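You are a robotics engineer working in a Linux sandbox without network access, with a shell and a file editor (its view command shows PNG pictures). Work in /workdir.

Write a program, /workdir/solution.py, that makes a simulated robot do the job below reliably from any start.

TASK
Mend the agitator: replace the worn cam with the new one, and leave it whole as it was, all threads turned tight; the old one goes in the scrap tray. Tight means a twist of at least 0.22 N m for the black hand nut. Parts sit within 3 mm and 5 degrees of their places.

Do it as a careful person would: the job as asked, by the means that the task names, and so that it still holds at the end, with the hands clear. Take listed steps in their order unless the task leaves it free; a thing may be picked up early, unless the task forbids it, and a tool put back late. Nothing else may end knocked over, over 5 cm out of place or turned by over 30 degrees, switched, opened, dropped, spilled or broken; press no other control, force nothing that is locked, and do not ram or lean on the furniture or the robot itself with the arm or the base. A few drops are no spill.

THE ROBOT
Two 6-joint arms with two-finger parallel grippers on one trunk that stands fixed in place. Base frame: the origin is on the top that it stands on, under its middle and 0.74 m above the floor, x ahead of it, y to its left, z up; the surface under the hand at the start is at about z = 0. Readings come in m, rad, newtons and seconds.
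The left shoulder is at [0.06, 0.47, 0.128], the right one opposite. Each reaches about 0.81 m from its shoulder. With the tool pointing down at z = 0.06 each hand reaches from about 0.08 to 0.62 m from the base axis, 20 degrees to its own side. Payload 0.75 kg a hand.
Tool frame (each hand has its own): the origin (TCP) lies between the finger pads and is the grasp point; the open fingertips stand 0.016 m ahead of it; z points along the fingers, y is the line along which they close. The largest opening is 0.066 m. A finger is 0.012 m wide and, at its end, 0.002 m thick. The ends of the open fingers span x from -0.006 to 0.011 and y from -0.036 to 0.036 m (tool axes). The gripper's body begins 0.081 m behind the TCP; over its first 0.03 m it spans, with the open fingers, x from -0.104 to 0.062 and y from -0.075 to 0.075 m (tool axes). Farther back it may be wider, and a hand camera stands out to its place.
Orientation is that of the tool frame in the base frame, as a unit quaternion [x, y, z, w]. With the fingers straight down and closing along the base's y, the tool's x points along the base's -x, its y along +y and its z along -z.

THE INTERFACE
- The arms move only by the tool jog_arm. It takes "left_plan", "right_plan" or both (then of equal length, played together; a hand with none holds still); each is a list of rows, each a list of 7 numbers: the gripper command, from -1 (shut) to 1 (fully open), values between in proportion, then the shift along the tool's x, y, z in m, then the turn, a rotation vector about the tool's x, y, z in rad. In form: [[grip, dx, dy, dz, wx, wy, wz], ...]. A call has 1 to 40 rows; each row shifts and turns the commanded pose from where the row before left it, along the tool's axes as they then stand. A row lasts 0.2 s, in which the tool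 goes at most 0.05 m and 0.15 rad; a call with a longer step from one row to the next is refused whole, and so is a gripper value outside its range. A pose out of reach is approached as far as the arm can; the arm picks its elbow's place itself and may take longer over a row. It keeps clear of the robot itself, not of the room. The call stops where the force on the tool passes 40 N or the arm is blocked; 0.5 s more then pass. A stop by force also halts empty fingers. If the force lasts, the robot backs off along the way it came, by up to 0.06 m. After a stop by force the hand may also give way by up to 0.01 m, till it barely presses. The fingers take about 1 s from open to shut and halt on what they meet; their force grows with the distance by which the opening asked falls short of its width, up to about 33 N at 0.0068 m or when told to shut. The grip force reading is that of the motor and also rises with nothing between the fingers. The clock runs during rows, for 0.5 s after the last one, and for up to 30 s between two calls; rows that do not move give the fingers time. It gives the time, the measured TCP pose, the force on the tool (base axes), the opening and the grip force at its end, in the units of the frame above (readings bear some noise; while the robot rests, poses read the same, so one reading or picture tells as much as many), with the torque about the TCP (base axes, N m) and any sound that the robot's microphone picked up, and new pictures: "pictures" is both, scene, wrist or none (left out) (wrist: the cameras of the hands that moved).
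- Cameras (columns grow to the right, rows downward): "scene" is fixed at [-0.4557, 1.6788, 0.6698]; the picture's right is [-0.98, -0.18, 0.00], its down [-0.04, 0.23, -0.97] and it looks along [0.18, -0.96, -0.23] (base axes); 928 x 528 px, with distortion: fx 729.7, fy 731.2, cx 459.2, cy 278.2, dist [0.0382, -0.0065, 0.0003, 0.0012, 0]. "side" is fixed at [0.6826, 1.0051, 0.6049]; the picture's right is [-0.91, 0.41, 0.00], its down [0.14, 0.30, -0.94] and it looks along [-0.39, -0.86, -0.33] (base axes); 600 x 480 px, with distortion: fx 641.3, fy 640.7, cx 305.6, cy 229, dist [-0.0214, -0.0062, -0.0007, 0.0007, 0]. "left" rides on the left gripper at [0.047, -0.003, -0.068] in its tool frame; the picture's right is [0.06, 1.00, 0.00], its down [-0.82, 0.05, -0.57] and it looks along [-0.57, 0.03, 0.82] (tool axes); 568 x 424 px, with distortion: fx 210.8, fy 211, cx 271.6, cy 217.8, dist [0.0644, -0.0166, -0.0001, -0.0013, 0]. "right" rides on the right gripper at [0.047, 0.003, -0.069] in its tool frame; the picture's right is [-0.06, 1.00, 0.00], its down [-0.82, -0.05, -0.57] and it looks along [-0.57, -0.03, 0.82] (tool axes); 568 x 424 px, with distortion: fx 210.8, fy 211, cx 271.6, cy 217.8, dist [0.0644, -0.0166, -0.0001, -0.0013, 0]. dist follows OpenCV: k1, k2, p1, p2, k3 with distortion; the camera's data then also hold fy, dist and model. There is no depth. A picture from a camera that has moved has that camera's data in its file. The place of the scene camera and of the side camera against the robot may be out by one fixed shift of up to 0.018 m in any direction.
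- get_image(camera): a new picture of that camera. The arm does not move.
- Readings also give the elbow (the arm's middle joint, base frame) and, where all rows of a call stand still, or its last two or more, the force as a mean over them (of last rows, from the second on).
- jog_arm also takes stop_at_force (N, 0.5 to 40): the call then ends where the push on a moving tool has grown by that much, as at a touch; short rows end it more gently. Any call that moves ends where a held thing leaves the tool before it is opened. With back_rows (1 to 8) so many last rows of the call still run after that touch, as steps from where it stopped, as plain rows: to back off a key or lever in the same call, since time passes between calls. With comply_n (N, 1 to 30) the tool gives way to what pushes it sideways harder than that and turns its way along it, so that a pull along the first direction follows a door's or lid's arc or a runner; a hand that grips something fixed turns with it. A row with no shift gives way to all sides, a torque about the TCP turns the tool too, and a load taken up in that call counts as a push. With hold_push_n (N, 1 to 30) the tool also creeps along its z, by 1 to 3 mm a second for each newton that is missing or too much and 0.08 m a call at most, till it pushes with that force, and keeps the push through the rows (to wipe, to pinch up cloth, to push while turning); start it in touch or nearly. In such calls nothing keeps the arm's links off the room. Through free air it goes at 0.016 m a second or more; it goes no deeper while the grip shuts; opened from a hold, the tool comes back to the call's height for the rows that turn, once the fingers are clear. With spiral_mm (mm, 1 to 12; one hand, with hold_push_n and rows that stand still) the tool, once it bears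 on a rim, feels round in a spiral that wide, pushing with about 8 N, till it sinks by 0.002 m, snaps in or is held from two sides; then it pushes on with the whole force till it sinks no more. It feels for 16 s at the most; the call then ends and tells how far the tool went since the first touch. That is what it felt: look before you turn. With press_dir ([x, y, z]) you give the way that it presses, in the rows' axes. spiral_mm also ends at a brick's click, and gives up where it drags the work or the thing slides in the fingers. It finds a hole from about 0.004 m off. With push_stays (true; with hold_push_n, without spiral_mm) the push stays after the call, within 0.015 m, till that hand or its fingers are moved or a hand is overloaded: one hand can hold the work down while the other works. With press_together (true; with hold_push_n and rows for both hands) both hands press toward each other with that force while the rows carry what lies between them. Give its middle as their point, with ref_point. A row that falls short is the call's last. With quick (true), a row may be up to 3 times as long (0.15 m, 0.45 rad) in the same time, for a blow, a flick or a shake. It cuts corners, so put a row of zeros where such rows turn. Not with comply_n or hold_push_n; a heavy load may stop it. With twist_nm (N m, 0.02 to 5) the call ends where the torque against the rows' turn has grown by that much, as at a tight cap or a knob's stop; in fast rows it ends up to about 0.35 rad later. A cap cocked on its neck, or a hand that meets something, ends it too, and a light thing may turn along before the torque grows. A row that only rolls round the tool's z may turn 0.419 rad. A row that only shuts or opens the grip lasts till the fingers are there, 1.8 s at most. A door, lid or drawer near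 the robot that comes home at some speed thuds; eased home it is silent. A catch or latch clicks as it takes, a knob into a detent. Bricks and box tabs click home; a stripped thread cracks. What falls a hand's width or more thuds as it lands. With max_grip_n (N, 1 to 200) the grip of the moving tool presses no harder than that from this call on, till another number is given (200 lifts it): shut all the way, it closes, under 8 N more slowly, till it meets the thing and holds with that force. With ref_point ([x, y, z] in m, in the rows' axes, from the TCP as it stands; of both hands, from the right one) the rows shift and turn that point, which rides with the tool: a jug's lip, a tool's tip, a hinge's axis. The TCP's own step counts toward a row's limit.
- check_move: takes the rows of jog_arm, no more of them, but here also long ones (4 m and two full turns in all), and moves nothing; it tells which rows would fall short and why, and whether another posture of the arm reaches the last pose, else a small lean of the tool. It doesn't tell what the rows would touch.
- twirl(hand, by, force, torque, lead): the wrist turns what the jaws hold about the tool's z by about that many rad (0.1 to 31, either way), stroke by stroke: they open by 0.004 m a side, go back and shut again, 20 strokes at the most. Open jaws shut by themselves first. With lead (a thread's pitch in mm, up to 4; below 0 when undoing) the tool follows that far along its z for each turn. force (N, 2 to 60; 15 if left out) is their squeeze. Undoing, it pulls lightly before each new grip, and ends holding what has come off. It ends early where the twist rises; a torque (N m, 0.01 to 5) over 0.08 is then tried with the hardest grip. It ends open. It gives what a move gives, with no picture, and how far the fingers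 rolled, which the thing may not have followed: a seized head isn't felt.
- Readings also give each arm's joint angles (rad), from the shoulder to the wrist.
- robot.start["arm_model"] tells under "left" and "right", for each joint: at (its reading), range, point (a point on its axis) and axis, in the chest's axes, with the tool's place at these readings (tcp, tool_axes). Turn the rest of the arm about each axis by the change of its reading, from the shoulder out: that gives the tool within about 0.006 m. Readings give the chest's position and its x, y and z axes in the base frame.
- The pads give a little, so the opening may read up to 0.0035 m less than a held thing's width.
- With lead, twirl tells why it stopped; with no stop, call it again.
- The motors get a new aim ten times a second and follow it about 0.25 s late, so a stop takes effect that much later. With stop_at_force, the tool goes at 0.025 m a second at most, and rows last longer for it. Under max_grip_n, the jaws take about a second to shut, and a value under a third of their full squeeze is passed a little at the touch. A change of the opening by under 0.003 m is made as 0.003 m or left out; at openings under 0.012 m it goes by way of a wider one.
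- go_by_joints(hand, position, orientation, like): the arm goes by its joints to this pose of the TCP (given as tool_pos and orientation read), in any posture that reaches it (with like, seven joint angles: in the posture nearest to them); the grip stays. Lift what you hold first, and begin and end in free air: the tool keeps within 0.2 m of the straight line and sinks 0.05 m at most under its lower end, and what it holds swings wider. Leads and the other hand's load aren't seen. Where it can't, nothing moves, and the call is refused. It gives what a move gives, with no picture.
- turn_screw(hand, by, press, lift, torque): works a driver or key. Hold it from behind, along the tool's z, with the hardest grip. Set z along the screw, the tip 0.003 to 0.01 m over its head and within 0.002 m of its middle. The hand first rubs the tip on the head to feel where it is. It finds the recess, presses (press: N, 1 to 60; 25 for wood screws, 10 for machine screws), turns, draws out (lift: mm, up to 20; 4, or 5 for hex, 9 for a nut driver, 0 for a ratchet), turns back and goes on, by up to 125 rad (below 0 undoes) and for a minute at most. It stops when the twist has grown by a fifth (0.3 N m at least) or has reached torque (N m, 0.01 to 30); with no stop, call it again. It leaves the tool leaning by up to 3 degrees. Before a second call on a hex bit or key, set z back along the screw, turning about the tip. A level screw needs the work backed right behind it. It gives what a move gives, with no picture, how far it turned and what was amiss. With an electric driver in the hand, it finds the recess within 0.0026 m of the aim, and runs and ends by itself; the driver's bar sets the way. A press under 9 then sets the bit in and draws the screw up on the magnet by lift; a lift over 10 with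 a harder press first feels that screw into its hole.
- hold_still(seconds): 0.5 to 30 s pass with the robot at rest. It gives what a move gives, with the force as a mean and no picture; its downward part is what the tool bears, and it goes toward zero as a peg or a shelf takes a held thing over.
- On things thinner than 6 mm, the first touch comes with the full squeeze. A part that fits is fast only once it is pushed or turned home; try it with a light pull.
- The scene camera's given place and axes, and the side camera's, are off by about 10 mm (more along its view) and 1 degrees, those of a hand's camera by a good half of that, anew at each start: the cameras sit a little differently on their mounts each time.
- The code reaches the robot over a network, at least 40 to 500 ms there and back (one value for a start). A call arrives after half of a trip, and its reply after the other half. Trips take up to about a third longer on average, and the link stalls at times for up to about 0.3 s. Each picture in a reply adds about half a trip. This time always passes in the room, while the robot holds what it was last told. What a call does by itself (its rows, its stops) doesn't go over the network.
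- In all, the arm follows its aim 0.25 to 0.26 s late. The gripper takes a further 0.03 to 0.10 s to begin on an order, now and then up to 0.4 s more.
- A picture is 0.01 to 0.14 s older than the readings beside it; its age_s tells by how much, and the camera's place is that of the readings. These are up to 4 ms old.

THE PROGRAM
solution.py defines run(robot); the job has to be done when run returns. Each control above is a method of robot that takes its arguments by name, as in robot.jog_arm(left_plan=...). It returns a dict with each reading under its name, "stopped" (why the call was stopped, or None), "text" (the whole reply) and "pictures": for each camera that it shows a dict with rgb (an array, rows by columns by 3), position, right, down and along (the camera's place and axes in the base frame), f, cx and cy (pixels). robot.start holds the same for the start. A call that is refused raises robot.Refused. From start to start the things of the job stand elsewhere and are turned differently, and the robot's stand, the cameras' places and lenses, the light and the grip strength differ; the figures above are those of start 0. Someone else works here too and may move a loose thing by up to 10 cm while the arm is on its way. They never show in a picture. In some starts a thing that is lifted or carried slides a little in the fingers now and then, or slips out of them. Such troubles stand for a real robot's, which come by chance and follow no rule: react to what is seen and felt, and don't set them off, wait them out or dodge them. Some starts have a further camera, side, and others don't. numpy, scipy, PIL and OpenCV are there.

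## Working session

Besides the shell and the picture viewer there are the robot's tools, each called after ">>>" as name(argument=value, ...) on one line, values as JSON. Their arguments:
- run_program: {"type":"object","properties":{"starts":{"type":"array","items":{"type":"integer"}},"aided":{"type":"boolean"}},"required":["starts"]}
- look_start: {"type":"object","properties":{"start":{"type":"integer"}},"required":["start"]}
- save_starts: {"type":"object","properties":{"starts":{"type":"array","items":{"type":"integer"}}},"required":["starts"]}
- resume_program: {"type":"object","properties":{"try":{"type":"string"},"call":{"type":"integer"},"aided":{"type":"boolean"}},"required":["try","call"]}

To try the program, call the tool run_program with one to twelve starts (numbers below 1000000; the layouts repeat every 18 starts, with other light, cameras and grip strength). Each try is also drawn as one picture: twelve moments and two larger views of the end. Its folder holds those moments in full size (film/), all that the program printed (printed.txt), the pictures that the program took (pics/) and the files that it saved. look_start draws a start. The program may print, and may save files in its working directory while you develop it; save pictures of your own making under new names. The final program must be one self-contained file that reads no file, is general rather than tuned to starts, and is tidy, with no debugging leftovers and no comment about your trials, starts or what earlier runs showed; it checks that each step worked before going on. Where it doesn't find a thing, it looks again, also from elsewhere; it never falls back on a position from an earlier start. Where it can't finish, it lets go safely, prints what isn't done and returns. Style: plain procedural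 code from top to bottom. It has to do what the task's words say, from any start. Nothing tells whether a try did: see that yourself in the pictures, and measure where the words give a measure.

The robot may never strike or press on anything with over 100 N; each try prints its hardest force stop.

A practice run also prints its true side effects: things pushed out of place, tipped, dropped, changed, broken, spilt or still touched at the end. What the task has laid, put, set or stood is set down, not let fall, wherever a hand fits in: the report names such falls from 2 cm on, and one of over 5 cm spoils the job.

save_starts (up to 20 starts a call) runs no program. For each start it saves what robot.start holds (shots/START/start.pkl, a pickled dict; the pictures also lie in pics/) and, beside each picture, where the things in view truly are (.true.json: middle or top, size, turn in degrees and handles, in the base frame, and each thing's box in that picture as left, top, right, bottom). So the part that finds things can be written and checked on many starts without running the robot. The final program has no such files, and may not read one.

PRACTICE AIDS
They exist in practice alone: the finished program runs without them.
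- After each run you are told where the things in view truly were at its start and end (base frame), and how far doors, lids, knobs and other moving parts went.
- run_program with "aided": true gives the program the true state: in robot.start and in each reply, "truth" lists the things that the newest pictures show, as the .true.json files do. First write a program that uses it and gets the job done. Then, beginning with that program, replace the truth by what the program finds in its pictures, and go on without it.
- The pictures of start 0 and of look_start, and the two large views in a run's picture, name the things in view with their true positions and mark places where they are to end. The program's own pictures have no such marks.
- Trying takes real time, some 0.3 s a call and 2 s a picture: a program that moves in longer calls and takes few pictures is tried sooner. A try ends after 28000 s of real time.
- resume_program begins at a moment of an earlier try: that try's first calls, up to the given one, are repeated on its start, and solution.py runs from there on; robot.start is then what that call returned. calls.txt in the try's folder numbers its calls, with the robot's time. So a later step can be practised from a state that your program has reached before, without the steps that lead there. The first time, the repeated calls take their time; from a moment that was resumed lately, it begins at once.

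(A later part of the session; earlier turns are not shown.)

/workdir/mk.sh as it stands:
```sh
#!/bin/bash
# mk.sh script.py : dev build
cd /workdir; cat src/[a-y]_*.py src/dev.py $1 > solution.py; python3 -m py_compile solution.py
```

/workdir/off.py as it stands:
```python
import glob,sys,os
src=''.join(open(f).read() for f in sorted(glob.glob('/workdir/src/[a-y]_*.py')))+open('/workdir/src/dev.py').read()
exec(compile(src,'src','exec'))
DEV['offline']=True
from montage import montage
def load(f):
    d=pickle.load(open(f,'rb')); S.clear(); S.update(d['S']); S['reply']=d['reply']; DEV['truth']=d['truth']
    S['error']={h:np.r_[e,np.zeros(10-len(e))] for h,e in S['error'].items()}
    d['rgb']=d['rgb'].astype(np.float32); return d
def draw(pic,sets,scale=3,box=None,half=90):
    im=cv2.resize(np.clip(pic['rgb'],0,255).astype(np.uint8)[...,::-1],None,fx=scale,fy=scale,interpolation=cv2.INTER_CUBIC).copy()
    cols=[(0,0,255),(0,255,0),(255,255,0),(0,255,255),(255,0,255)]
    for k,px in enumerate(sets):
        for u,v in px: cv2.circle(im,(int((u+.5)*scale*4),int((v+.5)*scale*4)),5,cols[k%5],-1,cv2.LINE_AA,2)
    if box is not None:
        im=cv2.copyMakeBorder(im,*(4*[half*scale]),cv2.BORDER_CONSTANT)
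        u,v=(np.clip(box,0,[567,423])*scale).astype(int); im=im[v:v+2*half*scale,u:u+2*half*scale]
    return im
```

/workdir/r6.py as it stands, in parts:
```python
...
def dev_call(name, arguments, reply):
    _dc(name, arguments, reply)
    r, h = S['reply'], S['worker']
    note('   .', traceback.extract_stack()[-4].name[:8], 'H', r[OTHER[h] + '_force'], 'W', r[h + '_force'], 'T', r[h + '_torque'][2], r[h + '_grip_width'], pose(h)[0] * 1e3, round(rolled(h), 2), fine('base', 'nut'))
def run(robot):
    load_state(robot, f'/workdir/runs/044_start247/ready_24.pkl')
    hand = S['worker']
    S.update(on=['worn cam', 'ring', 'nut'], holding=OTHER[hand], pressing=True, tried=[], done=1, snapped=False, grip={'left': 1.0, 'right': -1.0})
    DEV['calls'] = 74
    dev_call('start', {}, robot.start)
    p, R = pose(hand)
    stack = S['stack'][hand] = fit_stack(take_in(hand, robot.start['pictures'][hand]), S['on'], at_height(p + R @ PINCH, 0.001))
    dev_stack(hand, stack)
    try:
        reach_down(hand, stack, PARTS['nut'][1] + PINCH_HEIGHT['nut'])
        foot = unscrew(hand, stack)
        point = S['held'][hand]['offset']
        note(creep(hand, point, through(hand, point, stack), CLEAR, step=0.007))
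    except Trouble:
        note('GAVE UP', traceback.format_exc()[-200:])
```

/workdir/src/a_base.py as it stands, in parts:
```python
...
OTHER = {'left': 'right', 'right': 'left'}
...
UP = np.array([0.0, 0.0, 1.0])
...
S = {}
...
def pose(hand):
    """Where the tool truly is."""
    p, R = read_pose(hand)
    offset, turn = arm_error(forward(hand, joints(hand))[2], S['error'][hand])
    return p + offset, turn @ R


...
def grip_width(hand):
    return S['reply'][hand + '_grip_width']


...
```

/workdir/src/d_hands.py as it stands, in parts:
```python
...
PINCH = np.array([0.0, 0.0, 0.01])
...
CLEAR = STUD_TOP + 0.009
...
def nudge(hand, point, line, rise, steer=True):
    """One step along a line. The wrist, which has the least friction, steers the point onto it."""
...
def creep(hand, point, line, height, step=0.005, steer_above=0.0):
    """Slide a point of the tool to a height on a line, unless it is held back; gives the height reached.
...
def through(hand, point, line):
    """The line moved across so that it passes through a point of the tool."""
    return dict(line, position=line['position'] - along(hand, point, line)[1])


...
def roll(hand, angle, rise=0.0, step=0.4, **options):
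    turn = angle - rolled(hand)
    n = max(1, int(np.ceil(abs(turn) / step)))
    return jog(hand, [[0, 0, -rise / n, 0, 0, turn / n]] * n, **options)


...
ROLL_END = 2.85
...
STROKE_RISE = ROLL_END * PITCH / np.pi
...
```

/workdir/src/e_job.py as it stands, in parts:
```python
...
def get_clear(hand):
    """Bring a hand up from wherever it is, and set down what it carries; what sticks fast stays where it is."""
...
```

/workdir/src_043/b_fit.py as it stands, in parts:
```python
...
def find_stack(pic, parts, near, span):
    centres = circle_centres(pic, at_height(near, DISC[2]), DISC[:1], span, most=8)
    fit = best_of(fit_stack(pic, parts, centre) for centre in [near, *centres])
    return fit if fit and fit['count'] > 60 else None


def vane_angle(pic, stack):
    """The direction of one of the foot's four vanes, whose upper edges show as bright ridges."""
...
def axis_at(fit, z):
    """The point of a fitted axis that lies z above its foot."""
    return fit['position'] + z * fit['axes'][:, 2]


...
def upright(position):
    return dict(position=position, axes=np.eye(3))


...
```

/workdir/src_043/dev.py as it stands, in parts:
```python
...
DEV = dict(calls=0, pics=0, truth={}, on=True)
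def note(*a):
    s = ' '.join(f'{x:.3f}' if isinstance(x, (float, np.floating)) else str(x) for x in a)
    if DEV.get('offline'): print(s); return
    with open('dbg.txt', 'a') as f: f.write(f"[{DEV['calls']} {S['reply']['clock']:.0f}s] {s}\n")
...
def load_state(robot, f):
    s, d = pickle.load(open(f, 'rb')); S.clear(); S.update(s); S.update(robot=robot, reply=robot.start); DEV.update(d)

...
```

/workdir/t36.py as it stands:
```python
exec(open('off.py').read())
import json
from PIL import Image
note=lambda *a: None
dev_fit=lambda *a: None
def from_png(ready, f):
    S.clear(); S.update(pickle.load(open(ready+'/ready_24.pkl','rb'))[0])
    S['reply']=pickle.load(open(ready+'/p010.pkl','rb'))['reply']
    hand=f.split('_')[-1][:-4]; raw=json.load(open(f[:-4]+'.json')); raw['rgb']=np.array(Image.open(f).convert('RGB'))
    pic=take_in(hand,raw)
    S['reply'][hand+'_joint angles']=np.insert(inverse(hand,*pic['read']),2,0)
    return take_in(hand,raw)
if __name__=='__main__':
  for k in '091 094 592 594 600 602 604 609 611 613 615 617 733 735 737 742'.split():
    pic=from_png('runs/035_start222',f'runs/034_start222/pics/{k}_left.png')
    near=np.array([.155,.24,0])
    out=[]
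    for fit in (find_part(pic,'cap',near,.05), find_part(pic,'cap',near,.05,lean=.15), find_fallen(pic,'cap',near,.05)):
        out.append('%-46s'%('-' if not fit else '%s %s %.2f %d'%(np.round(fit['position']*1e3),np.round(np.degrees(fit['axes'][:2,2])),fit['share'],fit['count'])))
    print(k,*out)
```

>>> resume_program(try="043_start247", call=75, aided=true)

```text
start 247: the program ran to its end; ended at 203 s after 56 calls; force stops 0; side effects: agitator base is still touched; agitator auger is still touched; picture: runs/049_start247/film.png
truly, at the start (base frame, m): agitator base middle [0.26, 0.025, 0.096], turned -89.0 degrees; agitator auger middle [0.26, 0.025, 0.09], turned -89.0 degrees; new cam middle [0.245, 0.335, 0.016], turned -90.0 degrees; thrust ring middle [0.26, 0.025, 0.153], turned -89.0 degrees; black hand nut middle [0.26, 0.025, 0.169], turned -89.0 degrees; blue softener cap middle [0.26, 0.025, 0.201], turned -89.0 degrees; worn cam middle [0.26, 0.025, 0.136], turned -89.0 degrees; scrap tray top [0.245, -0.17, 0.005], turned -110.0 degrees; scrap tray middle [0.245, -0.17, 0.015], turned -110.0 degrees; agitator leaflet middle [0.485, 0.007, 0.133], turned -88.0 degrees; spares tray middle [0.265, 0.29, 0.007], turned -90.0 degrees
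truly, at the end (base frame, m): agitator base middle [0.264, 0.029, 0.096], turned -88.0 degrees; agitator auger middle [0.265, 0.03, 0.09], turned -88.0 degrees; new cam middle [0.245, 0.335, 0.016], turned -90.0 degrees; thrust ring middle [0.265, 0.03, 0.153], turned -88.0 degrees; black hand nut middle [0.264, 0.029, 0.177], turned 24.0 degrees; blue softener cap middle [0.117, 0.126, 0.02], turned -107.0 degrees; worn cam middle [0.265, 0.03, 0.136], turned -88.0 degrees; scrap tray top [0.245, -0.17, 0.005], turned -110.0 degrees; agitator leaflet middle [0.485, 0.007, 0.133], turned -88.0 degrees; scrap tray middle [0.245, -0.17, 0.015], turned -110.0 degrees; spares tray middle [0.265, 0.29, 0.007], turned -90.0 degrees
```

```bash
cd /workdir && for d in $(ls -d runs/*/ | tail -1); do echo $d; grep -v "base yaw\|shut left\|creep" $d/dbg.txt | cut -c1-200; done
```

```text
runs/049_start247/
[75 108s]    . _run_cod H [-1.1, -1.6, 17.2] W [3.5, -9.5, 4.1] T 0.050 0.066 [272.31  31.25 223.82] -0.040 base:[262.  30.  96.] y-88 t0 | nut:[262.  30. 169.] y-87 t0
[75 108s] stack left (array([270.74,  30.97,  -0.11]), array([0.07, 0.02]), np.float64(0.77), 225) base:[262, 30, 96] y-88 t0
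[76 109s]    . nudge H [-0.6, -1.1, 15.3] W [4.3, -8.9, 3.4] T 0.100 0.066 [271.76  32.14 216.47] -0.040 base:[262.  30.  96.] y-88 t0 | nut:[262.  30. 169.] y-87 t0
[77 110s]    . nudge H [-1.6, -2.8, 15.7] W [2.6, -9.2, 2.1] T 0.080 0.066 [271.9   31.06 209.53] -0.040 base:[262.  30.  96.] y-88 t0 | nut:[262.  30. 169.] y-87 t0
[78 111s]    . nudge H [-0.9, -2.9, 16.7] W [4.1, -9.1, 2.4] T 0.030 0.066 [270.29  30.95 203.31] -0.040 base:[262.  30.  96.] y-88 t0 | nut:[262.  30. 169.] y-87 t0
[79 112s]    . nudge H [-1.6, -2.2, 16.0] W [3.9, -8.7, 2.8] T 0.060 0.066 [270.62  33.05 195.19] -0.040 base:[262.  30.  96.] y-88 t0 | nut:[262.  30. 169.] y-87 t0
[80 113s]    . nudge H [-1.3, -2.8, 16.2] W [3.3, -8.1, 1.5] T 0.040 0.066 [270.96  31.87 187.63] -0.040 base:[262.  30.  96.] y-88 t0 | nut:[262.  30. 169.] y-87 t0
[81 114s]    . nudge H [-0.4, -1.1, 16.3] W [2.6, -4.4, 1.0] T 0.020 0.066 [270.96  31.78 186.64] -0.040 base:[262.  30.  96.] y-88 t0 | nut:[262.  30. 169.] y-87 t0
[82 114s]    . nudge H [-0.9, -1.8, 16.1] W [2.9, -8.2, 2.2] T 0.010 0.066 [271.63  30.94 183.53] -0.040 base:[262.  30.  96.] y-88 t0 | nut:[262.  30. 169.] y-87 t0
[83 116s]    . set_grip H [-1.0, -1.9, 15.6] W [3.3, -6.0, 1.6] T 0.070 0.048 [271.63  30.74 183.35] -0.040 base:[262.  30.  96.] y-88 t0 | nut:[262.  30. 169.] y-87 t0
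[84 118s]    . roll H [-1.1, -1.1, 16.1] W [1.6, -4.6, -0.1] T 0.010 0.048 [271.24  31.43 183.4 ] 2.840 base:[262.  30.  96.] y-88 t0 | nut:[262.  30. 169.] y-87 t0
[85 119s]    . set_grip H [-1.4, -2.0, 15.9] W [2.5, -5.0, -0.5] T 0.040 0.031 [271.44  30.75 183.94] 2.850 base:[262.  30.  96.] y-88 t0 | nut:[262.  30. 169.] y-87 t0
[86 121s]    . roll H [-1.5, -1.3, 15.6] W [2.0, -3.5, 1.3] T -0.100 0.031 [271.43  31.05 183.93] 2.060 base:[262.  30.  96.] y-88 t0 | nut:[262.  30. 169.] y-43 t0
[87 124s]    . roll H [-1.0, 0.5, 16.6] W [0.5, -0.6, -5.1] T -0.110 0.031 [270.61  30.73 184.75] -2.840 base:[262.  30.  96.] y-87 t0 | nut:[262.  30. 170.] y-120 t0
[88 125s]    . set_grip H [-0.5, -1.2, 16.3] W [0.1, -0.2, -3.3] T -0.050 0.045 [269.82  31.52 184.81] -2.860 base:[262.  30.  96.] y-87 t0 | nut:[262.  30. 170.] y-120 t0
[89 129s]    . roll H [-0.7, -1.2, 16.2] W [1.1, -3.2, -1.1] T 0.090 0.045 [270.65  32.13 185.3 ] 2.840 base:[262.  30.  96.] y-87 t0 | nut:[262.  30. 170.] y-120 t0
[90 130s]    . nudge H [-1.2, -0.7, 15.5] W [-0.3, 0.4, -2.6] T 0.050 0.045 [270.36  32.21 186.16] 2.840 base:[262.  30.  96.] y-87 t0 | nut:[262.  30. 170.] y-120 t0
[91 131s]    . nudge H [-1.0, -1.6, 16.1] W [-2.0, 3.3, -2.5] T 0.050 0.045 [270.46  32.01 186.16] 2.840 base:[262.  30.  96.] y-87 t0 | nut:[262.  30. 170.] y-120 t0
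[92 132s]    . nudge H [-1.2, -1.2, 15.2] W [3.2, -4.9, 1.2] T 0.060 0.045 [272.03  29.65 186.15] 2.840 base:[262.  30.  96.] y-87 t0 | nut:[262.  30. 170.] y-120 t0
[93 133s]    . set_grip H [-1.0, -1.5, 15.8] W [0.5, -2.5, 0.0] T 0.060 0.031 [271.83  29.65 186.13] 2.850 base:[262.  30.  96.] y-87 t0 | nut:[262.  30. 170.] y-120 t0
[94 137s]    . roll H [-1.1, -1.2, 16.4] W [4.0, -7.8, 1.6] T -0.140 0.031 [271.61  28.85 187.07] -2.830 base:[263.  30.  96.] y-88 t0 | nut:[263.  30. 172.] y-155 t0
[95 138s]    . set_grip H [-1.2, -2.2, 16.0] W [2.7, -6.3, 0.7] T -0.110 0.045 [271.51  28.85 187.17] -2.840 base:[263.  30.  96.] y-88 t0 | nut:[263.  30. 172.] y-155 t0
[96 142s]    . roll H [-1.0, -1.0, 15.7] W [2.4, -4.3, 0.8] T 0.080 0.045 [271.84  29.34 188.66] 2.830 base:[263.  30.  96.] y-88 t0 | nut:[263.  30. 172.] y-155 t0
[97 143s]    . nudge H [-0.7, -2.6, 15.6] W [1.7, -5.4, 1.5] T 0.070 0.045 [271.15  30.23 188.32] 2.840 base:[263.  30.  96.] y-88 t0 | nut:[263.  30. 172.] y-155 t0
[98 144s]    . nudge H [-0.7, -2.4, 16.0] W [1.8, -3.9, 0.6] T 0.060 0.045 [271.05  30.42 188.31] 2.840 base:[263.  30.  96.] y-88 t0 | nut:[263.  30. 172.] y-155 t0
[99 145s]    . nudge H [-0.6, -1.1, 15.7] W [3.5, -7.5, 2.4] T 0.070 0.045 [270.84  31.34 186.05] 2.840 base:[263.  30.  96.] y-88 t0 | nut:[263.  30. 172.] y-155 t0
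[100 146s]    . set_grip H [-1.3, -1.1, 16.7] W [0.5, -3.1, 0.6] T 0.050 0.031 [270.84  31.83 185.83] 2.840 base:[263.  30.  96.] y-88 t0 | nut:[263.  30. 172.] y-155 t0
[101 150s]    . roll H [0.1, 0.3, 16.1] W [0.1, -1.7, -0.7] T -0.110 0.031 [271.34  31.83 186.45] -2.830 base:[263.  30.  96.] y-88 t0 | nut:[263.  30. 173.] y169 t0
[102 151s]    . set_grip H [-0.7, -1.4, 15.3] W [-0.5, -0.7, -0.6] T -0.060 0.045 [270.25  33.31 186.37] -2.840 base:[263.  30.  96.] y-88 t0 | nut:[263.  30. 173.] y169 t0
[103 154s]    . roll H [0.7, -3.1, 16.5] W [3.1, -4.6, 1.7] T 0.040 0.045 [271.05  32.24 185.43] 2.830 base:[263.  30.  96.] y-88 t0 | nut:[263.  30. 173.] y169 t0
[104 156s]    . nudge H [-0.9, -1.8, 15.3] W [-1.2, 1.6, -2.3] T 0.070 0.045 [270.47  33.91 186.17] 2.840 base:[263.  30.  96.] y-88 t0 | nut:[263.  30. 173.] y169 t0
[105 156s]    . nudge H [0.0, -2.2, 14.9] W [-2.4, 3.6, -2.9] T 0.080 0.045 [271.08  31.59 190.17] 2.840 base:[263.  30.  96.] y-88 t0 | nut:[263.  30. 173.] y169 t0
[106 157s]    . nudge H [-0.8, -2.1, 15.3] W [1.4, -2.7, 0.4] T 0.010 0.045 [271.68  30.31 190.62] 2.840 base:[263.  30.  96.] y-88 t0 | nut:[263.  30. 173.] y169 t0
[107 159s]    . set_grip H [-0.6, -1.2, 16.4] W [0.9, -0.7, 0.5] T -0.010 0.031 [271.88  30.41 190.62] 2.840 base:[263.  30.  96.] y-88 t0 | nut:[263.  30. 173.] y169 t0
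[108 163s]    . roll H [-0.7, -2.0, 15.7] W [0.7, -1.9, 0.3] T -0.150 0.031 [271.69  30.31 191.57] -2.830 base:[263.  30.  96.] y-88 t0 | nut:[263.  30. 174.] y133 t0
[109 164s]    . set_grip H [-0.5, -1.3, 16.2] W [0.1, 1.0, -1.9] T -0.040 0.045 [271.59  30.31 191.57] -2.840 base:[263.  30.  96.] y-88 t0 | nut:[263.  30. 174.] y133 t0
[110 168s]    . roll H [-0.4, -1.9, 15.0] W [-1.1, 1.6, -2.0] T 0.020 0.045 [271.88  30.51 191.16] 2.830 base:[263.  30.  96.] y-88 t0 | nut:[263.  30. 174.] y133 t0
[111 169s]    . nudge H [-0.7, -2.0, 15.4] W [3.7, -8.2, 1.8] T 0.060 0.045 [271.87  30.45 188.66] 2.840 base:[263.  30.  96.] y-88 t0 | nut:[263.  30. 174.] y133 t0
[112 170s]    . nudge H [-0.4, -1.5, 15.5] W [0.7, -0.8, -1.8] T 0.030 0.045 [270.78  33.01 188.42] 2.840 base:[263.  30.  96.] y-88 t0 | nut:[263.  30. 174.] y133 t0
[113 171s]    . nudge H [-1.1, -0.9, 15.8] W [-0.3, 0.7, -1.5] T 0.070 0.045 [268.91  32.02 188.73] 2.840 base:[263.  30.  96.] y-88 t0 | nut:[263.  30. 174.] y133 t0
[114 172s]    . set_grip H [-0.9, -1.9, 15.6] W [-0.4, 0.3, 0.4] T 0.000 0.031 [270.11  32.72 188.63] 2.840 base:[263.  30.  96.] y-88 t0 | nut:[263.  30. 174.] y132 t0
[115 176s]    . roll H [-1.6, -2.6, 17.7] W [-4.6, 7.6, -1.1] T -0.050 0.031 [270.54  33.39 190.29] -2.830 base:[262.  30.  96.] y-88 t0 | nut:[262.  30. 175.] y97 t0
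[116 177s]    . set_grip H [-1.4, -1.9, 17.8] W [-1.2, 2.3, -3.1] T -0.050 0.045 [271.04  31.51 191.5 ] -2.830 base:[262.  30.  96.] y-88 t0 | nut:[262.  30. 175.] y97 t0
[117 181s]    . roll H [-2.0, -2.8, 17.5] W [-0.3, 1.7, -2.5] T 0.040 0.045 [271.74  30.79 194.15] 2.830 base:[262.  30.  96.] y-88 t0 | nut:[262.  30. 175.] y97 t0
[118 182s]    . nudge H [-0.7, -2.1, 16.3] W [3.4, -7.1, 2.0] T 0.020 0.045 [271.92  30.15 190.57] 2.830 base:[262.  30.  96.] y-88 t0 | nut:[262.  30. 175.] y97 t0
[119 182s]    . nudge H [-1.6, -2.1, 16.4] W [2.7, -6.3, 2.0] T 0.070 0.045 [271.63  30.74 190.33] 2.830 base:[262.  30.  96.] y-88 t0 | nut:[262.  30. 175.] y97 t0
[120 183s]    . nudge H [-1.4, -3.9, 17.3] W [1.4, -4.3, -0.3] T 0.080 0.045 [271.22  31.74 188.06] 2.840 base:[262.  30.  96.] y-88 t0 | nut:[262.  30. 175.] y97 t0
[121 185s]    . set_grip H [-0.7, -2.1, 16.8] W [2.4, -5.0, 1.0] T -0.020 0.031 [270.73  32.14 188.03] 2.840 base:[262.  30.  96.] y-88 t0 | nut:[262.  30. 175.] y97 t0
[122 188s]    . roll H [-0.3, 0.2, 17.5] W [-2.1, 2.4, -1.1] T -0.050 0.031 [270.53  32.41 189.32] -2.830 base:[262.  31.  96.] y-88 t0 | nut:[262.  31. 176.] y61 t0
[123 190s]    . set_grip H [-0.5, -1.5, 17.0] W [-0.7, 1.4, -1.5] T -0.100 0.045 [270.04  32.91 189.3 ] -2.840 base:[262.  31.  96.] y-88 t0 | nut:[262.  31. 176.] y61 t0
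[124 193s]    . roll H [0.3, -1.8, 16.6] W [1.2, -4.6, 0.5] T 0.030 0.045 [270.44  31.81 190.16] 2.830 base:[262.  31.  96.] y-88 t0 | nut:[262.  31. 176.] y61 t0
[125 194s]    . nudge H [-1.5, -0.9, 17.2] W [-2.3, 3.0, -3.7] T 0.060 0.045 [269.85  32.78 191.8 ] 2.830 base:[262.  31.  96.] y-88 t0 | nut:[262.  31. 176.] y61 t0
[126 195s]    . nudge H [-1.8, -2.0, 15.6] W [-1.1, 3.1, -2.1] T 0.010 0.045 [269.95  32.29 191.94] 2.840 base:[262.  31.  96.] y-88 t0 | nut:[262.  31. 176.] y61 t0
[127 196s]    . nudge H [-1.4, -1.4, 16.3] W [1.2, -2.5, 0.0] T -0.010 0.045 [272.53  29.71 193.19] 2.840 base:[262.  31.  96.] y-88 t0 | nut:[262.  31. 176.] y61 t0
[128 198s]    . set_grip H [-1.0, -2.3, 17.3] W [2.0, -5.9, 2.0] T 0.010 0.031 [272.82  29.62 192.92] 2.840 base:[262.  31.  96.] y-88 t0 | nut:[262.  31. 176.] y61 t0
[129 201s]    . roll H [-0.1, -1.3, 17.2] W [1.0, -1.1, -3.1] T -0.070 0.031 [273.3   28.32 195.33] -2.830 base:[264.  29.  96.] y-88 t0 | nut:[264.  30. 178.] y26 t3
[130 202s]    . nudge H [-0.9, -1.9, 16.9] W [-2.8, 5.3, -3.2] T -0.090 0.033 [272.09  31.23 209.33] -2.840 base:[264.  29.  96.] y-88 t0 | nut:[264.  30. 177.] y25 t0
[130 202s] pull 14.000 [-2.8, 5.3, -3.2] nut:[264, 30, 177] y25 t0
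[131 203s]    >> jog_arm {} ['stopped in row 1 (left hand): the held thing left the tool; the commanded pose is now the measured one']
[131 203s]    . nudge H [-0.5, -3.0, 16.6] W [0.3, 0.5, -0.2] T -0.070 0.005 [273.1   31.53 209.55] -2.840 base:[264.  29.  96.] y-88 t0 | nut:[264.  29. 177.] y24 t0
[131 203s] GAVE UP ^^^^^^^^^^^^^^^^^^^^^^^^^^^^^^^^^^^^^
  File "solution.py", line 227, in jog
    raise Trouble(f"the {held['name']} slipped out of the fingers")
<run_path>.Trouble: the nut slipped out of the fingers
```

```bash
cd /workdir && printf 'def run(robot):\n    print({k: v for k, v in robot.start.items() if k.startswith(("left", "right"))})\n' > solution.py
```

```text
(no output)
```

>>> resume_program(try="043_start247", call=90)

```text
start 247: the program ran to its end; ended at 127 s after 0 calls; force stops 0; side effects: agitator auger is still touched; agitator nut is still touched; picture: runs/050_start247/film.png
truly, at the start (base frame, m): agitator base middle [0.26, 0.025, 0.096], turned -89.0 degrees; agitator auger middle [0.26, 0.025, 0.09], turned -89.0 degrees; new cam middle [0.245, 0.335, 0.016], turned -90.0 degrees; thrust ring middle [0.26, 0.025, 0.153], turned -89.0 degrees; black hand nut middle [0.26, 0.025, 0.169], turned -89.0 degrees; blue softener cap middle [0.26, 0.025, 0.201], turned -89.0 degrees; worn cam middle [0.26, 0.025, 0.136], turned -89.0 degrees; scrap tray top [0.245, -0.17, 0.005], turned -110.0 degrees; scrap tray middle [0.245, -0.17, 0.015], turned -110.0 degrees; agitator leaflet middle [0.485, 0.007, 0.133], turned -88.0 degrees; spares tray middle [0.265, 0.29, 0.007], turned -90.0 degrees
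truly, at the end (base frame, m): agitator base middle [0.262, 0.03, 0.096], turned -87.0 degrees; agitator auger middle [0.262, 0.03, 0.09], turned -87.0 degrees; new cam middle [0.245, 0.335, 0.016], turned -90.0 degrees; thrust ring middle [0.262, 0.03, 0.153], turned -87.0 degrees; black hand nut middle [0.262, 0.03, 0.17], turned -120.0 degrees; blue softener cap middle [0.117, 0.126, 0.02], turned -107.0 degrees; worn cam middle [0.262, 0.03, 0.136], turned -87.0 degrees; scrap tray top [0.245, -0.17, 0.005], turned -110.0 degrees; agitator leaflet middle [0.485, 0.007, 0.133], turned -88.0 degrees; scrap tray middle [0.245, -0.17, 0.015], turned -110.0 degrees; spares tray middle [0.265, 0.29, 0.007], turned -90.0 degrees
{'left_tool_pos': [0.2676, 0.0394, 0.1864], 'left_orientation': [0.76, -0.65, -0.014, -0.004], 'left_force': [1.5, -2.9, -0.6], 'left_torque': [0.15, -0.26, -0.09], 'left_grip_width': 0.0314, 'left_grasp_force': 32.7, 'left_joint angles': [1.121, 0.449, 0.0, 1.077, 0.003, 1.644, 2.847], 'left_elbow': [0.14, 0.3041, 0.372], 'right_tool_pos': [0.2602, 0.0302, 0.1059], 'right_orientation': [-0.404, 0.578, 0.382, 0.598], 'right_force': [-0.8, -0.7, 15.3], 'right_still pressing with': 15, 'right_torque': [-0.11, -0.02, -0.04], 'right_grip_width': 0.0479, 'right_grasp_force': 32.0, 'right_joint angles': [1.197, 0.483, 0.0, 2.147, 0.023, -1.065, -0.052], 'right_elbow': [0.13, -0.2908, 0.3661], "left joints allow a turn about the tool's z of": [5.934, -0.175]}
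```

>>> resume_program(try="043_start247", call=123)

```text
start 247: the program ran to its end; ended at 192 s after 0 calls; force stops 0; side effects: agitator auger is still touched; agitator nut is still touched; picture: runs/051_start247/film.png
truly, at the start (base frame, m): agitator base middle [0.26, 0.025, 0.096], turned -89.0 degrees; agitator auger middle [0.26, 0.025, 0.09], turned -89.0 degrees; new cam middle [0.245, 0.335, 0.016], turned -90.0 degrees; thrust ring middle [0.26, 0.025, 0.153], turned -89.0 degrees; black hand nut middle [0.26, 0.025, 0.169], turned -89.0 degrees; blue softener cap middle [0.26, 0.025, 0.201], turned -89.0 degrees; worn cam middle [0.26, 0.025, 0.136], turned -89.0 degrees; scrap tray top [0.245, -0.17, 0.005], turned -110.0 degrees; scrap tray middle [0.245, -0.17, 0.015], turned -110.0 degrees; agitator leaflet middle [0.485, 0.007, 0.133], turned -88.0 degrees; spares tray middle [0.265, 0.29, 0.007], turned -90.0 degrees
truly, at the end (base frame, m): agitator base middle [0.262, 0.03, 0.096], turned -87.0 degrees; agitator auger middle [0.262, 0.03, 0.09], turned -87.0 degrees; new cam middle [0.245, 0.335, 0.016], turned -90.0 degrees; thrust ring middle [0.262, 0.03, 0.153], turned -87.0 degrees; black hand nut middle [0.262, 0.03, 0.176], turned 61.0 degrees; blue softener cap middle [0.117, 0.126, 0.02], turned -107.0 degrees; worn cam middle [0.262, 0.03, 0.136], turned -87.0 degrees; scrap tray top [0.245, -0.17, 0.005], turned -110.0 degrees; agitator leaflet middle [0.485, 0.007, 0.133], turned -88.0 degrees; scrap tray middle [0.245, -0.17, 0.015], turned -110.0 degrees; spares tray middle [0.265, 0.29, 0.007], turned -90.0 degrees
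{'left_tool_pos': [0.2686, 0.0395, 0.1922], 'left_orientation': [0.918, -0.396, -0.011, -0.003], 'left_force': [1.1, -2.5, 0.0], 'left_mean force': [1.15, -2.57, 0.93], 'left_torque': [0.01, -0.09, 0.05], 'left_grip_width': 0.0314, 'left_grasp_force': 33.1, 'left_joint angles': [1.115, 0.445, 0.0, 1.063, 0.009, 1.653, -2.841], 'left_elbow': [0.14, 0.306, 0.373], 'right_tool_pos': [0.2607, 0.0304, 0.1058], 'right_orientation': [-0.403, 0.577, 0.382, 0.599], 'right_force': [-1.0, -1.9, 15.6], 'right_mean force': [-1.1, -2.16, 17.12], 'right_still pressing with': 15, 'right_torque': [-0.12, -0.01, 0.02], 'right_grip_width': 0.0479, 'right_grasp_force': 31.9, 'right_joint angles': [1.197, 0.485, 0.0, 2.145, 0.021, -1.068, -0.052], 'right_elbow': [0.1299, -0.291, 0.3661], "left joints allow a turn about the tool's z of": [0.175, -5.76]}
```

```bash
cd /workdir && python3 - <<'EOF'
s=open('r6.py').read()
s=s[:s.index('def run')]+'''def run(robot):
    load_state(robot, f'/workdir/runs/044_start247/ready_24.pkl')
    hand = S['worker']
    S.update(on=['worn cam', 'ring', 'nut'], holding=OTHER[hand], pressing=True, tried=[], done=1, snapped=False, grip={'left': -1.0, 'right': -1.0})
    DEV['calls'] = 122
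    dev_call('start', {}, robot.start)
    p, R = pose(hand)
    stack = S['stack'][hand] = upright(np.array([.27074, .03097, 0.0]))
    S['held'][hand] = dict(name='nut', width=grip_width(hand), offset=(axis_at(stack, .1658) - p) @ R * [1, 0, 1], up=UP @ R)
    try:
        roll(hand, -ROLL_END, STROKE_RISE)
        nudge(hand, PINCH, stack, 0.013, False)
        point = S['held'][hand]['offset']
        note(creep(hand, point, through(hand, point, stack), CLEAR, step=0.007))
    except Trouble:
        note('GAVE UP', traceback.format_exc()[-100:])
        get_clear(hand)
'''
open('r7.py','w').write(s)
EOF
./mk.sh r7.py
```

```text
(no output)
```

>>> resume_program(try="043_start247", call=123, aided=true)

```text
start 247: the program ran to its end; ended at 201 s after 6 calls; force stops 0; side effects: agitator auger is still touched; agitator nut is still touched; picture: runs/052_start247/film.png
truly, at the start (base frame, m): agitator base middle [0.26, 0.025, 0.096], turned -89.0 degrees; agitator auger middle [0.26, 0.025, 0.09], turned -89.0 degrees; new cam middle [0.245, 0.335, 0.016], turned -90.0 degrees; thrust ring middle [0.26, 0.025, 0.153], turned -89.0 degrees; black hand nut middle [0.26, 0.025, 0.169], turned -89.0 degrees; blue softener cap middle [0.26, 0.025, 0.201], turned -89.0 degrees; worn cam middle [0.26, 0.025, 0.136], turned -89.0 degrees; scrap tray top [0.245, -0.17, 0.005], turned -110.0 degrees; scrap tray middle [0.245, -0.17, 0.015], turned -110.0 degrees; agitator leaflet middle [0.485, 0.007, 0.133], turned -88.0 degrees; spares tray middle [0.265, 0.29, 0.007], turned -90.0 degrees
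truly, at the end (base frame, m): agitator base middle [0.262, 0.03, 0.096], turned -87.0 degrees; agitator auger middle [0.262, 0.03, 0.09], turned -87.0 degrees; new cam middle [0.245, 0.335, 0.016], turned -90.0 degrees; thrust ring middle [0.262, 0.03, 0.153], turned -87.0 degrees; black hand nut middle [0.262, 0.031, 0.213], turned 26.0 degrees; blue softener cap middle [0.117, 0.126, 0.02], turned -107.0 degrees; worn cam middle [0.262, 0.03, 0.136], turned -87.0 degrees; scrap tray top [0.245, -0.17, 0.005], turned -110.0 degrees; agitator leaflet middle [0.485, 0.007, 0.133], turned -88.0 degrees; scrap tray middle [0.245, -0.17, 0.015], turned -110.0 degrees; spares tray middle [0.265, 0.29, 0.007], turned -90.0 degrees
```

```bash
cd /workdir && for d in $(ls -d runs/*/ | tail -1); do echo $d; grep -v "base yaw\|shut left\|creep" $d/dbg.txt | cut -c1-200; done; grep -h " pull " runs/04[02]_*/dbg.txt runs/02[689]_*/dbg.txt | cut -c1-120 | awk '{print $4, $(NF-2), $(NF-1), $NF}' | tr '\n' ';'
```

```text
runs/052_start247/
[123 192s]    . _run_cod H [-1.0, -1.9, 15.6] W [1.1, -2.5, 0.0] T 0.050 0.031 [271.71  30.9  192.03] 2.840 base:[262.  30.  96.] y-87 t0 | nut:[262.  30. 176.] y61 t0
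[124 196s]    . roll H [-0.8, -1.5, 17.4] W [1.9, -2.5, 0.5] T -0.030 0.031 [270.79  31.22 192.88] -2.830 base:[262.  30.  96.] y-87 t0 | nut:[262.  31. 177.] y26 t3
[125 197s]    . nudge H [-1.9, -2.6, 16.5] W [-2.3, 4.9, -3.6] T -0.040 0.031 [270.67  31.94 208.  ] -2.840 base:[262.  30.  96.] y-87 t0 | nut:[262.  32. 192.] y26 t3
[126 198s]    . nudge H [-0.8, -1.2, 17.1] W [-3.0, 5.3, -4.5] T -0.050 0.031 [270.42  32.15 215.09] -2.840 base:[262.  30.  96.] y-87 t0 | nut:[261.  32. 200.] y26 t3
[127 199s]    . nudge H [0.1, -1.6, 16.5] W [-3.0, 7.6, -3.6] T -0.020 0.031 [270.68  31.73 222.49] -2.840 base:[262.  30.  96.] y-87 t0 | nut:[262.  32. 207.] y26 t3
[128 200s]    . nudge H [-0.5, -3.0, 17.6] W [-3.5, 6.8, -3.4] T -0.060 0.031 [270.41  32.41 224.89] -2.840 base:[262.  30.  96.] y-87 t0 | nut:[261.  32. 210.] y26 t2
[129 201s]    . nudge H [-0.8, -1.5, 16.3] W [-4.7, 7.7, -4.0] T -0.080 0.031 [270.84  31.45 228.47] -2.840 base:[262.  30.  96.] y-87 t0 | nut:[262.  31. 213.] y26 t2
[129 201s] 0.202
14.476 188] y15 t8;10.595 189] y37 t1;8.707 186] y18 t2;11.995 190] y19 t1;10.592 189] y-14 t1;11.614 189] y22 t1;11.590 189] y16 t1;12.358 191] y26 t1;13.627 191] y19 t2;9.108 186] y34 t1;11.913 189] y52 t3;13.832 191] y21 t3;18.189 197] y19 t1;12.907 190] y-14 t1;8.213 185] y22 t1;14.505 191] y19 t2;13.511 191] y25 t1;12.715 190] y-19 t2;14.829 192] y19 t2;14.433 192] y19 t2;11.601 189] y18 t1;11.887 189] y39 t1;8.912 186] y17 t1;10.422 188] y17 t1;10.285 188] y-15 t1;10.203 187] y20 t2;11.673 189] y-14 t2;12.417 190] y26 t2;16.131 196] y20 t2;12.405 191] y32 t1;10.994 189] y51 t2;14.631 192] y-21 t3;15.014 194] y45 t2;11.219 188] y22 t1;11.719 189] y22 t2;13.896 191] y41 t1;13.611 192] y21 t2;10.206 188] y21 t2;9.300 187] y22 t1;14.907 193] y16 t2;11.302 188] y43 t2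;8.603 185] y17 t0;14.404 191] y17 t1;7.322 185] y17 t1;14.615 192] y26 t3;9.517 187] y-18 t2;13.828 191] y15 t2;10.422 187] y22 t2;
```

```bash
cd /workdir && sed -i "s/^        roll(hand, -ROLL_END, STROKE_RISE)$//; s/DEV\['calls'\] = 122/DEV['calls'] = 123/" r7.py && ./mk.sh r7.py
```

```text
(no output)
```

>>> resume_program(try="043_start247", call=124, aided=true)

```text
start 247: the program ran to its end; ended at 201 s after 5 calls; force stops 0; side effects: agitator auger is still touched; agitator nut is still touched; picture: runs/053_start247/film.png
truly, at the start (base frame, m): agitator base middle [0.26, 0.025, 0.096], turned -89.0 degrees; agitator auger middle [0.26, 0.025, 0.09], turned -89.0 degrees; new cam middle [0.245, 0.335, 0.016], turned -90.0 degrees; thrust ring middle [0.26, 0.025, 0.153], turned -89.0 degrees; black hand nut middle [0.26, 0.025, 0.169], turned -89.0 degrees; blue softener cap middle [0.26, 0.025, 0.201], turned -89.0 degrees; worn cam middle [0.26, 0.025, 0.136], turned -89.0 degrees; scrap tray top [0.245, -0.17, 0.005], turned -110.0 degrees; scrap tray middle [0.245, -0.17, 0.015], turned -110.0 degrees; agitator leaflet middle [0.485, 0.007, 0.133], turned -88.0 degrees; spares tray middle [0.265, 0.29, 0.007], turned -90.0 degrees
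truly, at the end (base frame, m): agitator base middle [0.262, 0.03, 0.096], turned -87.0 degrees; agitator auger middle [0.262, 0.03, 0.09], turned -87.0 degrees; new cam middle [0.245, 0.335, 0.016], turned -90.0 degrees; thrust ring middle [0.262, 0.03, 0.153], turned -87.0 degrees; black hand nut middle [0.262, 0.032, 0.213], turned 26.0 degrees; blue softener cap middle [0.117, 0.126, 0.02], turned -107.0 degrees; worn cam middle [0.262, 0.03, 0.136], turned -87.0 degrees; scrap tray top [0.245, -0.17, 0.005], turned -110.0 degrees; agitator leaflet middle [0.485, 0.007, 0.133], turned -88.0 degrees; scrap tray middle [0.245, -0.17, 0.015], turned -110.0 degrees; spares tray middle [0.265, 0.29, 0.007], turned -90.0 degrees
```

```bash
cd /workdir && for d in $(ls -d runs/*/ | tail -1); do echo $d; grep -v "base yaw\|shut left\|creep" $d/dbg.txt | cut -c1-200; done
```

```text
runs/053_start247/
[124 196s]    . _run_cod H [-0.7, -0.2, 16.4] W [1.5, -2.5, -0.6] T -0.050 0.031 [270.89  31.22 192.78] -2.830 base:[262.  30.  96.] y-87 t0 | nut:[262.  31. 177.] y26 t3
[125 197s]    . nudge H [-1.2, -0.7, 17.5] W [-2.0, 5.1, -3.5] T -0.070 0.031 [270.67  31.95 207.07] -2.840 base:[262.  30.  96.] y-87 t0 | nut:[262.  32. 192.] y26 t3
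[126 198s]    . nudge H [-1.1, -1.2, 15.6] W [-2.6, 5.4, -3.8] T -0.050 0.031 [270.42  32.13 215.99] -2.840 base:[262.  30.  96.] y-87 t0 | nut:[261.  32. 200.] y26 t3
[127 199s]    . nudge H [-2.0, -2.0, 17.2] W [-4.6, 7.0, -4.0] T -0.070 0.031 [270.58  31.93 222.88] -2.840 base:[262.  30.  96.] y-87 t0 | nut:[261.  32. 207.] y26 t3
[128 200s]    . nudge H [-0.9, -1.5, 16.8] W [-4.8, 8.2, -4.2] T -0.050 0.031 [270.42  32.09 225.76] -2.840 base:[262.  30.  96.] y-87 t0 | nut:[261.  32. 210.] y26 t2
[129 201s]    . nudge H [-1.1, -1.8, 16.1] W [-3.5, 7.6, -4.8] T -0.050 0.031 [270.84  31.95 229.1 ] -2.840 base:[262.  30.  96.] y-87 t0 | nut:[261.  32. 213.] y26 t2
[129 201s] 0.202
```

```bash
cd /workdir && python3 - <<'EOF'
s=open('r7.py').read()
s=s[:s.index("    S['held'][hand] = dict")].replace("= 123","= 125")+"    get_clear(hand)\n"
open('r8.py','w').write(s)
EOF
./mk.sh r8.py
```

```text
(no output)
```

>>> resume_program(try="043_start247", call=126, aided=true)

```text
start 247: the program ran to its end; ended at 209 s after 7 calls; force stops 0; side effects: agitator auger is still touched; picture: runs/054_start247/film.png
truly, at the start (base frame, m): agitator base middle [0.26, 0.025, 0.096], turned -89.0 degrees; agitator auger middle [0.26, 0.025, 0.09], turned -89.0 degrees; new cam middle [0.245, 0.335, 0.016], turned -90.0 degrees; thrust ring middle [0.26, 0.025, 0.153], turned -89.0 degrees; black hand nut middle [0.26, 0.025, 0.169], turned -89.0 degrees; blue softener cap middle [0.26, 0.025, 0.201], turned -89.0 degrees; worn cam middle [0.26, 0.025, 0.136], turned -89.0 degrees; scrap tray top [0.245, -0.17, 0.005], turned -110.0 degrees; scrap tray middle [0.245, -0.17, 0.015], turned -110.0 degrees; agitator leaflet middle [0.485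, 0.007, 0.133], turned -88.0 degrees; spares tray middle [0.265, 0.29, 0.007], turned -90.0 degrees
truly, at the end (base frame, m): agitator base middle [0.262, 0.03, 0.096], turned -87.0 degrees; agitator auger middle [0.262, 0.03, 0.09], turned -87.0 degrees; new cam middle [0.245, 0.335, 0.016], turned -90.0 degrees; thrust ring middle [0.262, 0.03, 0.153], turned -87.0 degrees; black hand nut middle [0.262, 0.03, 0.177], turned 23.0 degrees; blue softener cap middle [0.117, 0.126, 0.02], turned -107.0 degrees; worn cam middle [0.262, 0.03, 0.136], turned -87.0 degrees; scrap tray top [0.245, -0.17, 0.005], turned -110.0 degrees; agitator leaflet middle [0.485, 0.007, 0.133], turned -88.0 degrees; scrap tray middle [0.245, -0.17, 0.015], turned -110.0 degrees; spares tray middle [0.265, 0.29, 0.007], turned -90.0 degrees
```

```bash
cd /workdir && for d in $(ls -d runs/*/ | tail -1); do echo $d; grep -v "base yaw\|shut left\|creep" $d/dbg.txt | cut -c1-200; done
```

```text
runs/054_start247/
[126 198s]    . _run_cod H [-1.0, -0.1, 16.2] W [-3.1, 6.5, -4.7] T -0.030 0.031 [270.62  32.24 215.81] -2.840 base:[262.  30.  96.] y-87 t0 | nut:[261.  32. 200.] y26 t3
[127 199s]    . set_grip H [-0.1, -2.3, 16.4] W [-4.0, 7.4, -2.9] T -0.070 0.066 [270.54  32.2  215.83] -2.840 base:[262.  30.  96.] y-87 t0 | nut:[262.  30. 177.] y23 t0
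[128 200s]    . nudge H [-1.9, -2.9, 16.2] W [-4.6, 7.3, -4.4] T -0.050 0.066 [270.32  32.88 226.33] -2.850 base:[262.  30.  96.] y-87 t0 | nut:[262.  30. 177.] y23 t0
[129 201s]    . nudge H [-0.8, -2.9, 17.3] W [-3.1, 7.5, -4.3] T -0.100 0.066 [270.93  31.59 239.39] -2.850 base:[262.  30.  96.] y-87 t0 | nut:[262.  30. 177.] y23 t0
[130 202s]    . nudge H [-1.7, -2.2, 16.6] W [-3.4, 7.9, -3.9] T -0.050 0.066 [270.48  32.68 247.92] -2.850 base:[262.  30.  96.] y-87 t0 | nut:[262.  30. 177.] y23 t0
[131 203s]    . nudge H [-1.5, -2.8, 16.6] W [-3.6, 8.2, -4.6] T -0.050 0.066 [271.01  31.83 250.53] -2.850 base:[262.  30.  96.] y-87 t0 | nut:[262.  30. 177.] y23 t0
[132 205s]    . roll H [-1.6, 0.2, 16.6] W [-1.3, 1.4, -1.0] T 0.090 0.066 [272.09  29.66 249.29] -0.010 base:[262.  30.  96.] y-87 t0 | nut:[262.  30. 177.] y23 t0
[133 209s]    . move H [-1.7, -5.9, 16.6] W [0.9, -2.2, 2.5] T 0.090 0.066 [202.08 350.53 278.28] -0.010 base:[262.  30.  96.] y-87 t0 | nut:[262.  30. 177.] y23 t0
```

```bash
cd /workdir && sed -i "s/= 125/= 126/" r8.py && ./mk.sh r8.py
```

```text
(no output)
```

>>> resume_program(try="043_start247", call=127, aided=true)

```text
start 247: the program ran to its end; ended at 209 s after 6 calls; force stops 0; side effects: agitator auger is still touched; picture: runs/055_start247/film.png
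truly, at the start (base frame, m): agitator base middle [0.26, 0.025, 0.096], turned -89.0 degrees; agitator auger middle [0.26, 0.025, 0.09], turned -89.0 degrees; new cam middle [0.245, 0.335, 0.016], turned -90.0 degrees; thrust ring middle [0.26, 0.025, 0.153], turned -89.0 degrees; black hand nut middle [0.26, 0.025, 0.169], turned -89.0 degrees; blue softener cap middle [0.26, 0.025, 0.201], turned -89.0 degrees; worn cam middle [0.26, 0.025, 0.136], turned -89.0 degrees; scrap tray top [0.245, -0.17, 0.005], turned -110.0 degrees; scrap tray middle [0.245, -0.17, 0.015], turned -110.0 degrees; agitator leaflet middle [0.485, 0.007, 0.133], turned -88.0 degrees; spares tray middle [0.265, 0.29, 0.007], turned -90.0 degrees
truly, at the end (base frame, m): agitator base middle [0.262, 0.03, 0.096], turned -87.0 degrees; agitator auger middle [0.262, 0.03, 0.09], turned -87.0 degrees; new cam middle [0.245, 0.335, 0.016], turned -90.0 degrees; thrust ring middle [0.262, 0.03, 0.153], turned -87.0 degrees; black hand nut middle [0.262, 0.03, 0.177], turned 23.0 degrees; blue softener cap middle [0.117, 0.126, 0.02], turned -107.0 degrees; worn cam middle [0.262, 0.03, 0.136], turned -87.0 degrees; scrap tray top [0.245, -0.17, 0.005], turned -110.0 degrees; agitator leaflet middle [0.485, 0.007, 0.133], turned -88.0 degrees; scrap tray middle [0.245, -0.17, 0.015], turned -110.0 degrees; spares tray middle [0.265, 0.29, 0.007], turned -90.0 degrees
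```

```bash
cd /workdir && for d in $(ls -d runs/*/ | tail -1); do echo $d; grep -v "base yaw\|shut left\|creep" $d/dbg.txt | cut -c1-240; done
```

```text
runs/055_start247/
[127 199s]    . _run_cod H [-1.1, -1.7, 15.5] W [-3.7, 7.7, -4.2] T -0.030 0.066 [270.54  32.2  215.83] -2.840 base:[262.  30.  96.] y-87 t0 | nut:[262.  30. 177.] y23 t0
[128 200s]    . set_grip H [0.0, -2.3, 16.4] W [-3.4, 7.9, -3.1] T -0.040 0.066 [270.54  32.2  215.83] -2.840 base:[262.  30.  96.] y-87 t0 | nut:[262.  30. 177.] y23 t0
[129 201s]    . nudge H [-0.9, -1.2, 16.8] W [-3.1, 7.7, -3.4] T -0.090 0.066 [270.84  31.85 227.95] -2.850 base:[262.  30.  96.] y-87 t0 | nut:[262.  30. 177.] y23 t0
[130 202s]    . nudge H [-0.6, -2.1, 16.9] W [-3.5, 7.1, -4.6] T -0.070 0.066 [270.32  33.3  240.08] -2.850 base:[262.  30.  96.] y-87 t0 | nut:[262.  30. 177.] y23 t0
[131 203s]    . nudge H [-0.9, -1.4, 17.4] W [-4.4, 8.8, -4.7] T -0.020 0.066 [270.89  31.97 248.52] -2.850 base:[262.  30.  96.] y-87 t0 | nut:[262.  30. 177.] y23 t0
[132 205s]    . roll H [-1.7, -3.6, 17.2] W [-1.7, 2.7, -1.1] T 0.060 0.066 [271.78  30.09 247.17] -0.020 base:[262.  30.  96.] y-87 t0 | nut:[262.  30. 177.] y23 t0
[133 209s]    . move H [-2.8, -4.4, 16.5] W [1.2, -2.3, 2.4] T 0.080 0.066 [202.46 350.32 277.8 ] -0.010 base:[262.  30.  96.] y-87 t0 | nut:[262.  30. 177.] y23 t0
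```

```bash
cd /workdir && cat > t40.py <<'EOF'
exec(open('t36.py').read().split("if __name__")[0])
full=['worn cam','ring','nut']
for k,on in [('087',full),('093',full),('166',full),('167',full),('172',full),('178',full),('250',full[:2]),('254',full[:2]),('346',[]),('348',[]),('416',['new cam']),('448',['new cam']),('486',['new cam']),('524',['new cam']),('541',['new cam']),('547',['new cam']),('609',['new cam','ring']),('729',['new cam','ring','nut'])]:
    pic=from_png('runs/044_start247',f'keep/043_start247/pics/{k}_left.png')
    f=find_stack(pic,on,np.array([.27,.03,0]),.03)
    print(k, f and (np.round(f['position']*1e3), np.round(np.degrees(vane_angle(pic,f))%90,1)))
EOF
python3 t40.py
```

```text
087 (array([271.,  31.,  -0.]), np.float64(47.5))
093 (array([271.,  31.,  -0.]), np.float64(47.5))
166 (array([271.,  31.,   0.]), np.float64(47.5))
167 (array([271.,  31.,   0.]), np.float64(47.5))
172 (array([271.,  31.,  -0.]), np.float64(47.5))
178 (array([271.,  31.,   1.]), np.float64(47.5))
250 (array([271.,  31.,   0.]), np.float64(3.5))
254 (array([271.,  31.,  -0.]), np.float64(4.5))
346 (array([272.,  29.,  -0.]), np.float64(4.5))
348 None
416 (array([271.,  29.,  -1.]), np.float64(3.5))
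448 (array([271.,  29.,  -1.]), np.float64(3.5))
486 (array([271.,  29.,  -1.]), np.float64(3.5))
524 (array([271.,  29.,  -1.]), np.float64(3.5))
541 (array([273.,  32.,  -1.]), np.float64(4.5))
547 (array([273.,  33.,  -1.]), np.float64(4.5))
609 (array([274.,  33.,  -0.]), np.float64(4.5))
729 (array([273.,  34.,  -0.]), np.float64(4.5))
```

```bash
cd /workdir && sed -i "s/DEV\['calls'\] = 74/DEV['calls'] = 146/" r6.py && ./mk.sh r6.py
```

```text
(no output)
```

>>> resume_program(try="043_start247", call=147, aided=true)

```text
start 247: the program ran to its end; ended at 248 s after 14 calls; force stops 0; side effects: agitator auger is still touched; agitator nut is still touched; picture: runs/056_start247/film.png
truly, at the start (base frame, m): agitator base middle [0.26, 0.025, 0.096], turned -89.0 degrees; agitator auger middle [0.26, 0.025, 0.09], turned -89.0 degrees; new cam middle [0.245, 0.335, 0.016], turned -90.0 degrees; thrust ring middle [0.26, 0.025, 0.153], turned -89.0 degrees; black hand nut middle [0.26, 0.025, 0.169], turned -89.0 degrees; blue softener cap middle [0.26, 0.025, 0.201], turned -89.0 degrees; worn cam middle [0.26, 0.025, 0.136], turned -89.0 degrees; scrap tray top [0.245, -0.17, 0.005], turned -110.0 degrees; scrap tray middle [0.245, -0.17, 0.015], turned -110.0 degrees; agitator leaflet middle [0.485, 0.007, 0.133], turned -88.0 degrees; spares tray middle [0.265, 0.29, 0.007], turned -90.0 degrees
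truly, at the end (base frame, m): agitator base middle [0.28, 0.019, 0.096], turned -62.0 degrees; agitator auger middle [0.28, 0.02, 0.09], turned -88.0 degrees; new cam middle [0.245, 0.335, 0.016], turned -90.0 degrees; thrust ring middle [0.28, 0.019, 0.153], turned -88.0 degrees; black hand nut middle [0.28, 0.019, 0.178], turned 59.0 degrees; blue softener cap middle [0.117, 0.126, 0.02], turned -107.0 degrees; worn cam middle [0.28, 0.02, 0.136], turned -88.0 degrees; scrap tray top [0.245, -0.17, 0.005], turned -110.0 degrees; agitator leaflet middle [0.485, 0.007, 0.133], turned -88.0 degrees; scrap tray middle [0.245, -0.17, 0.015], turned -110.0 degrees; spares tray middle [0.265, 0.29, 0.007], turned -90.0 degrees
```

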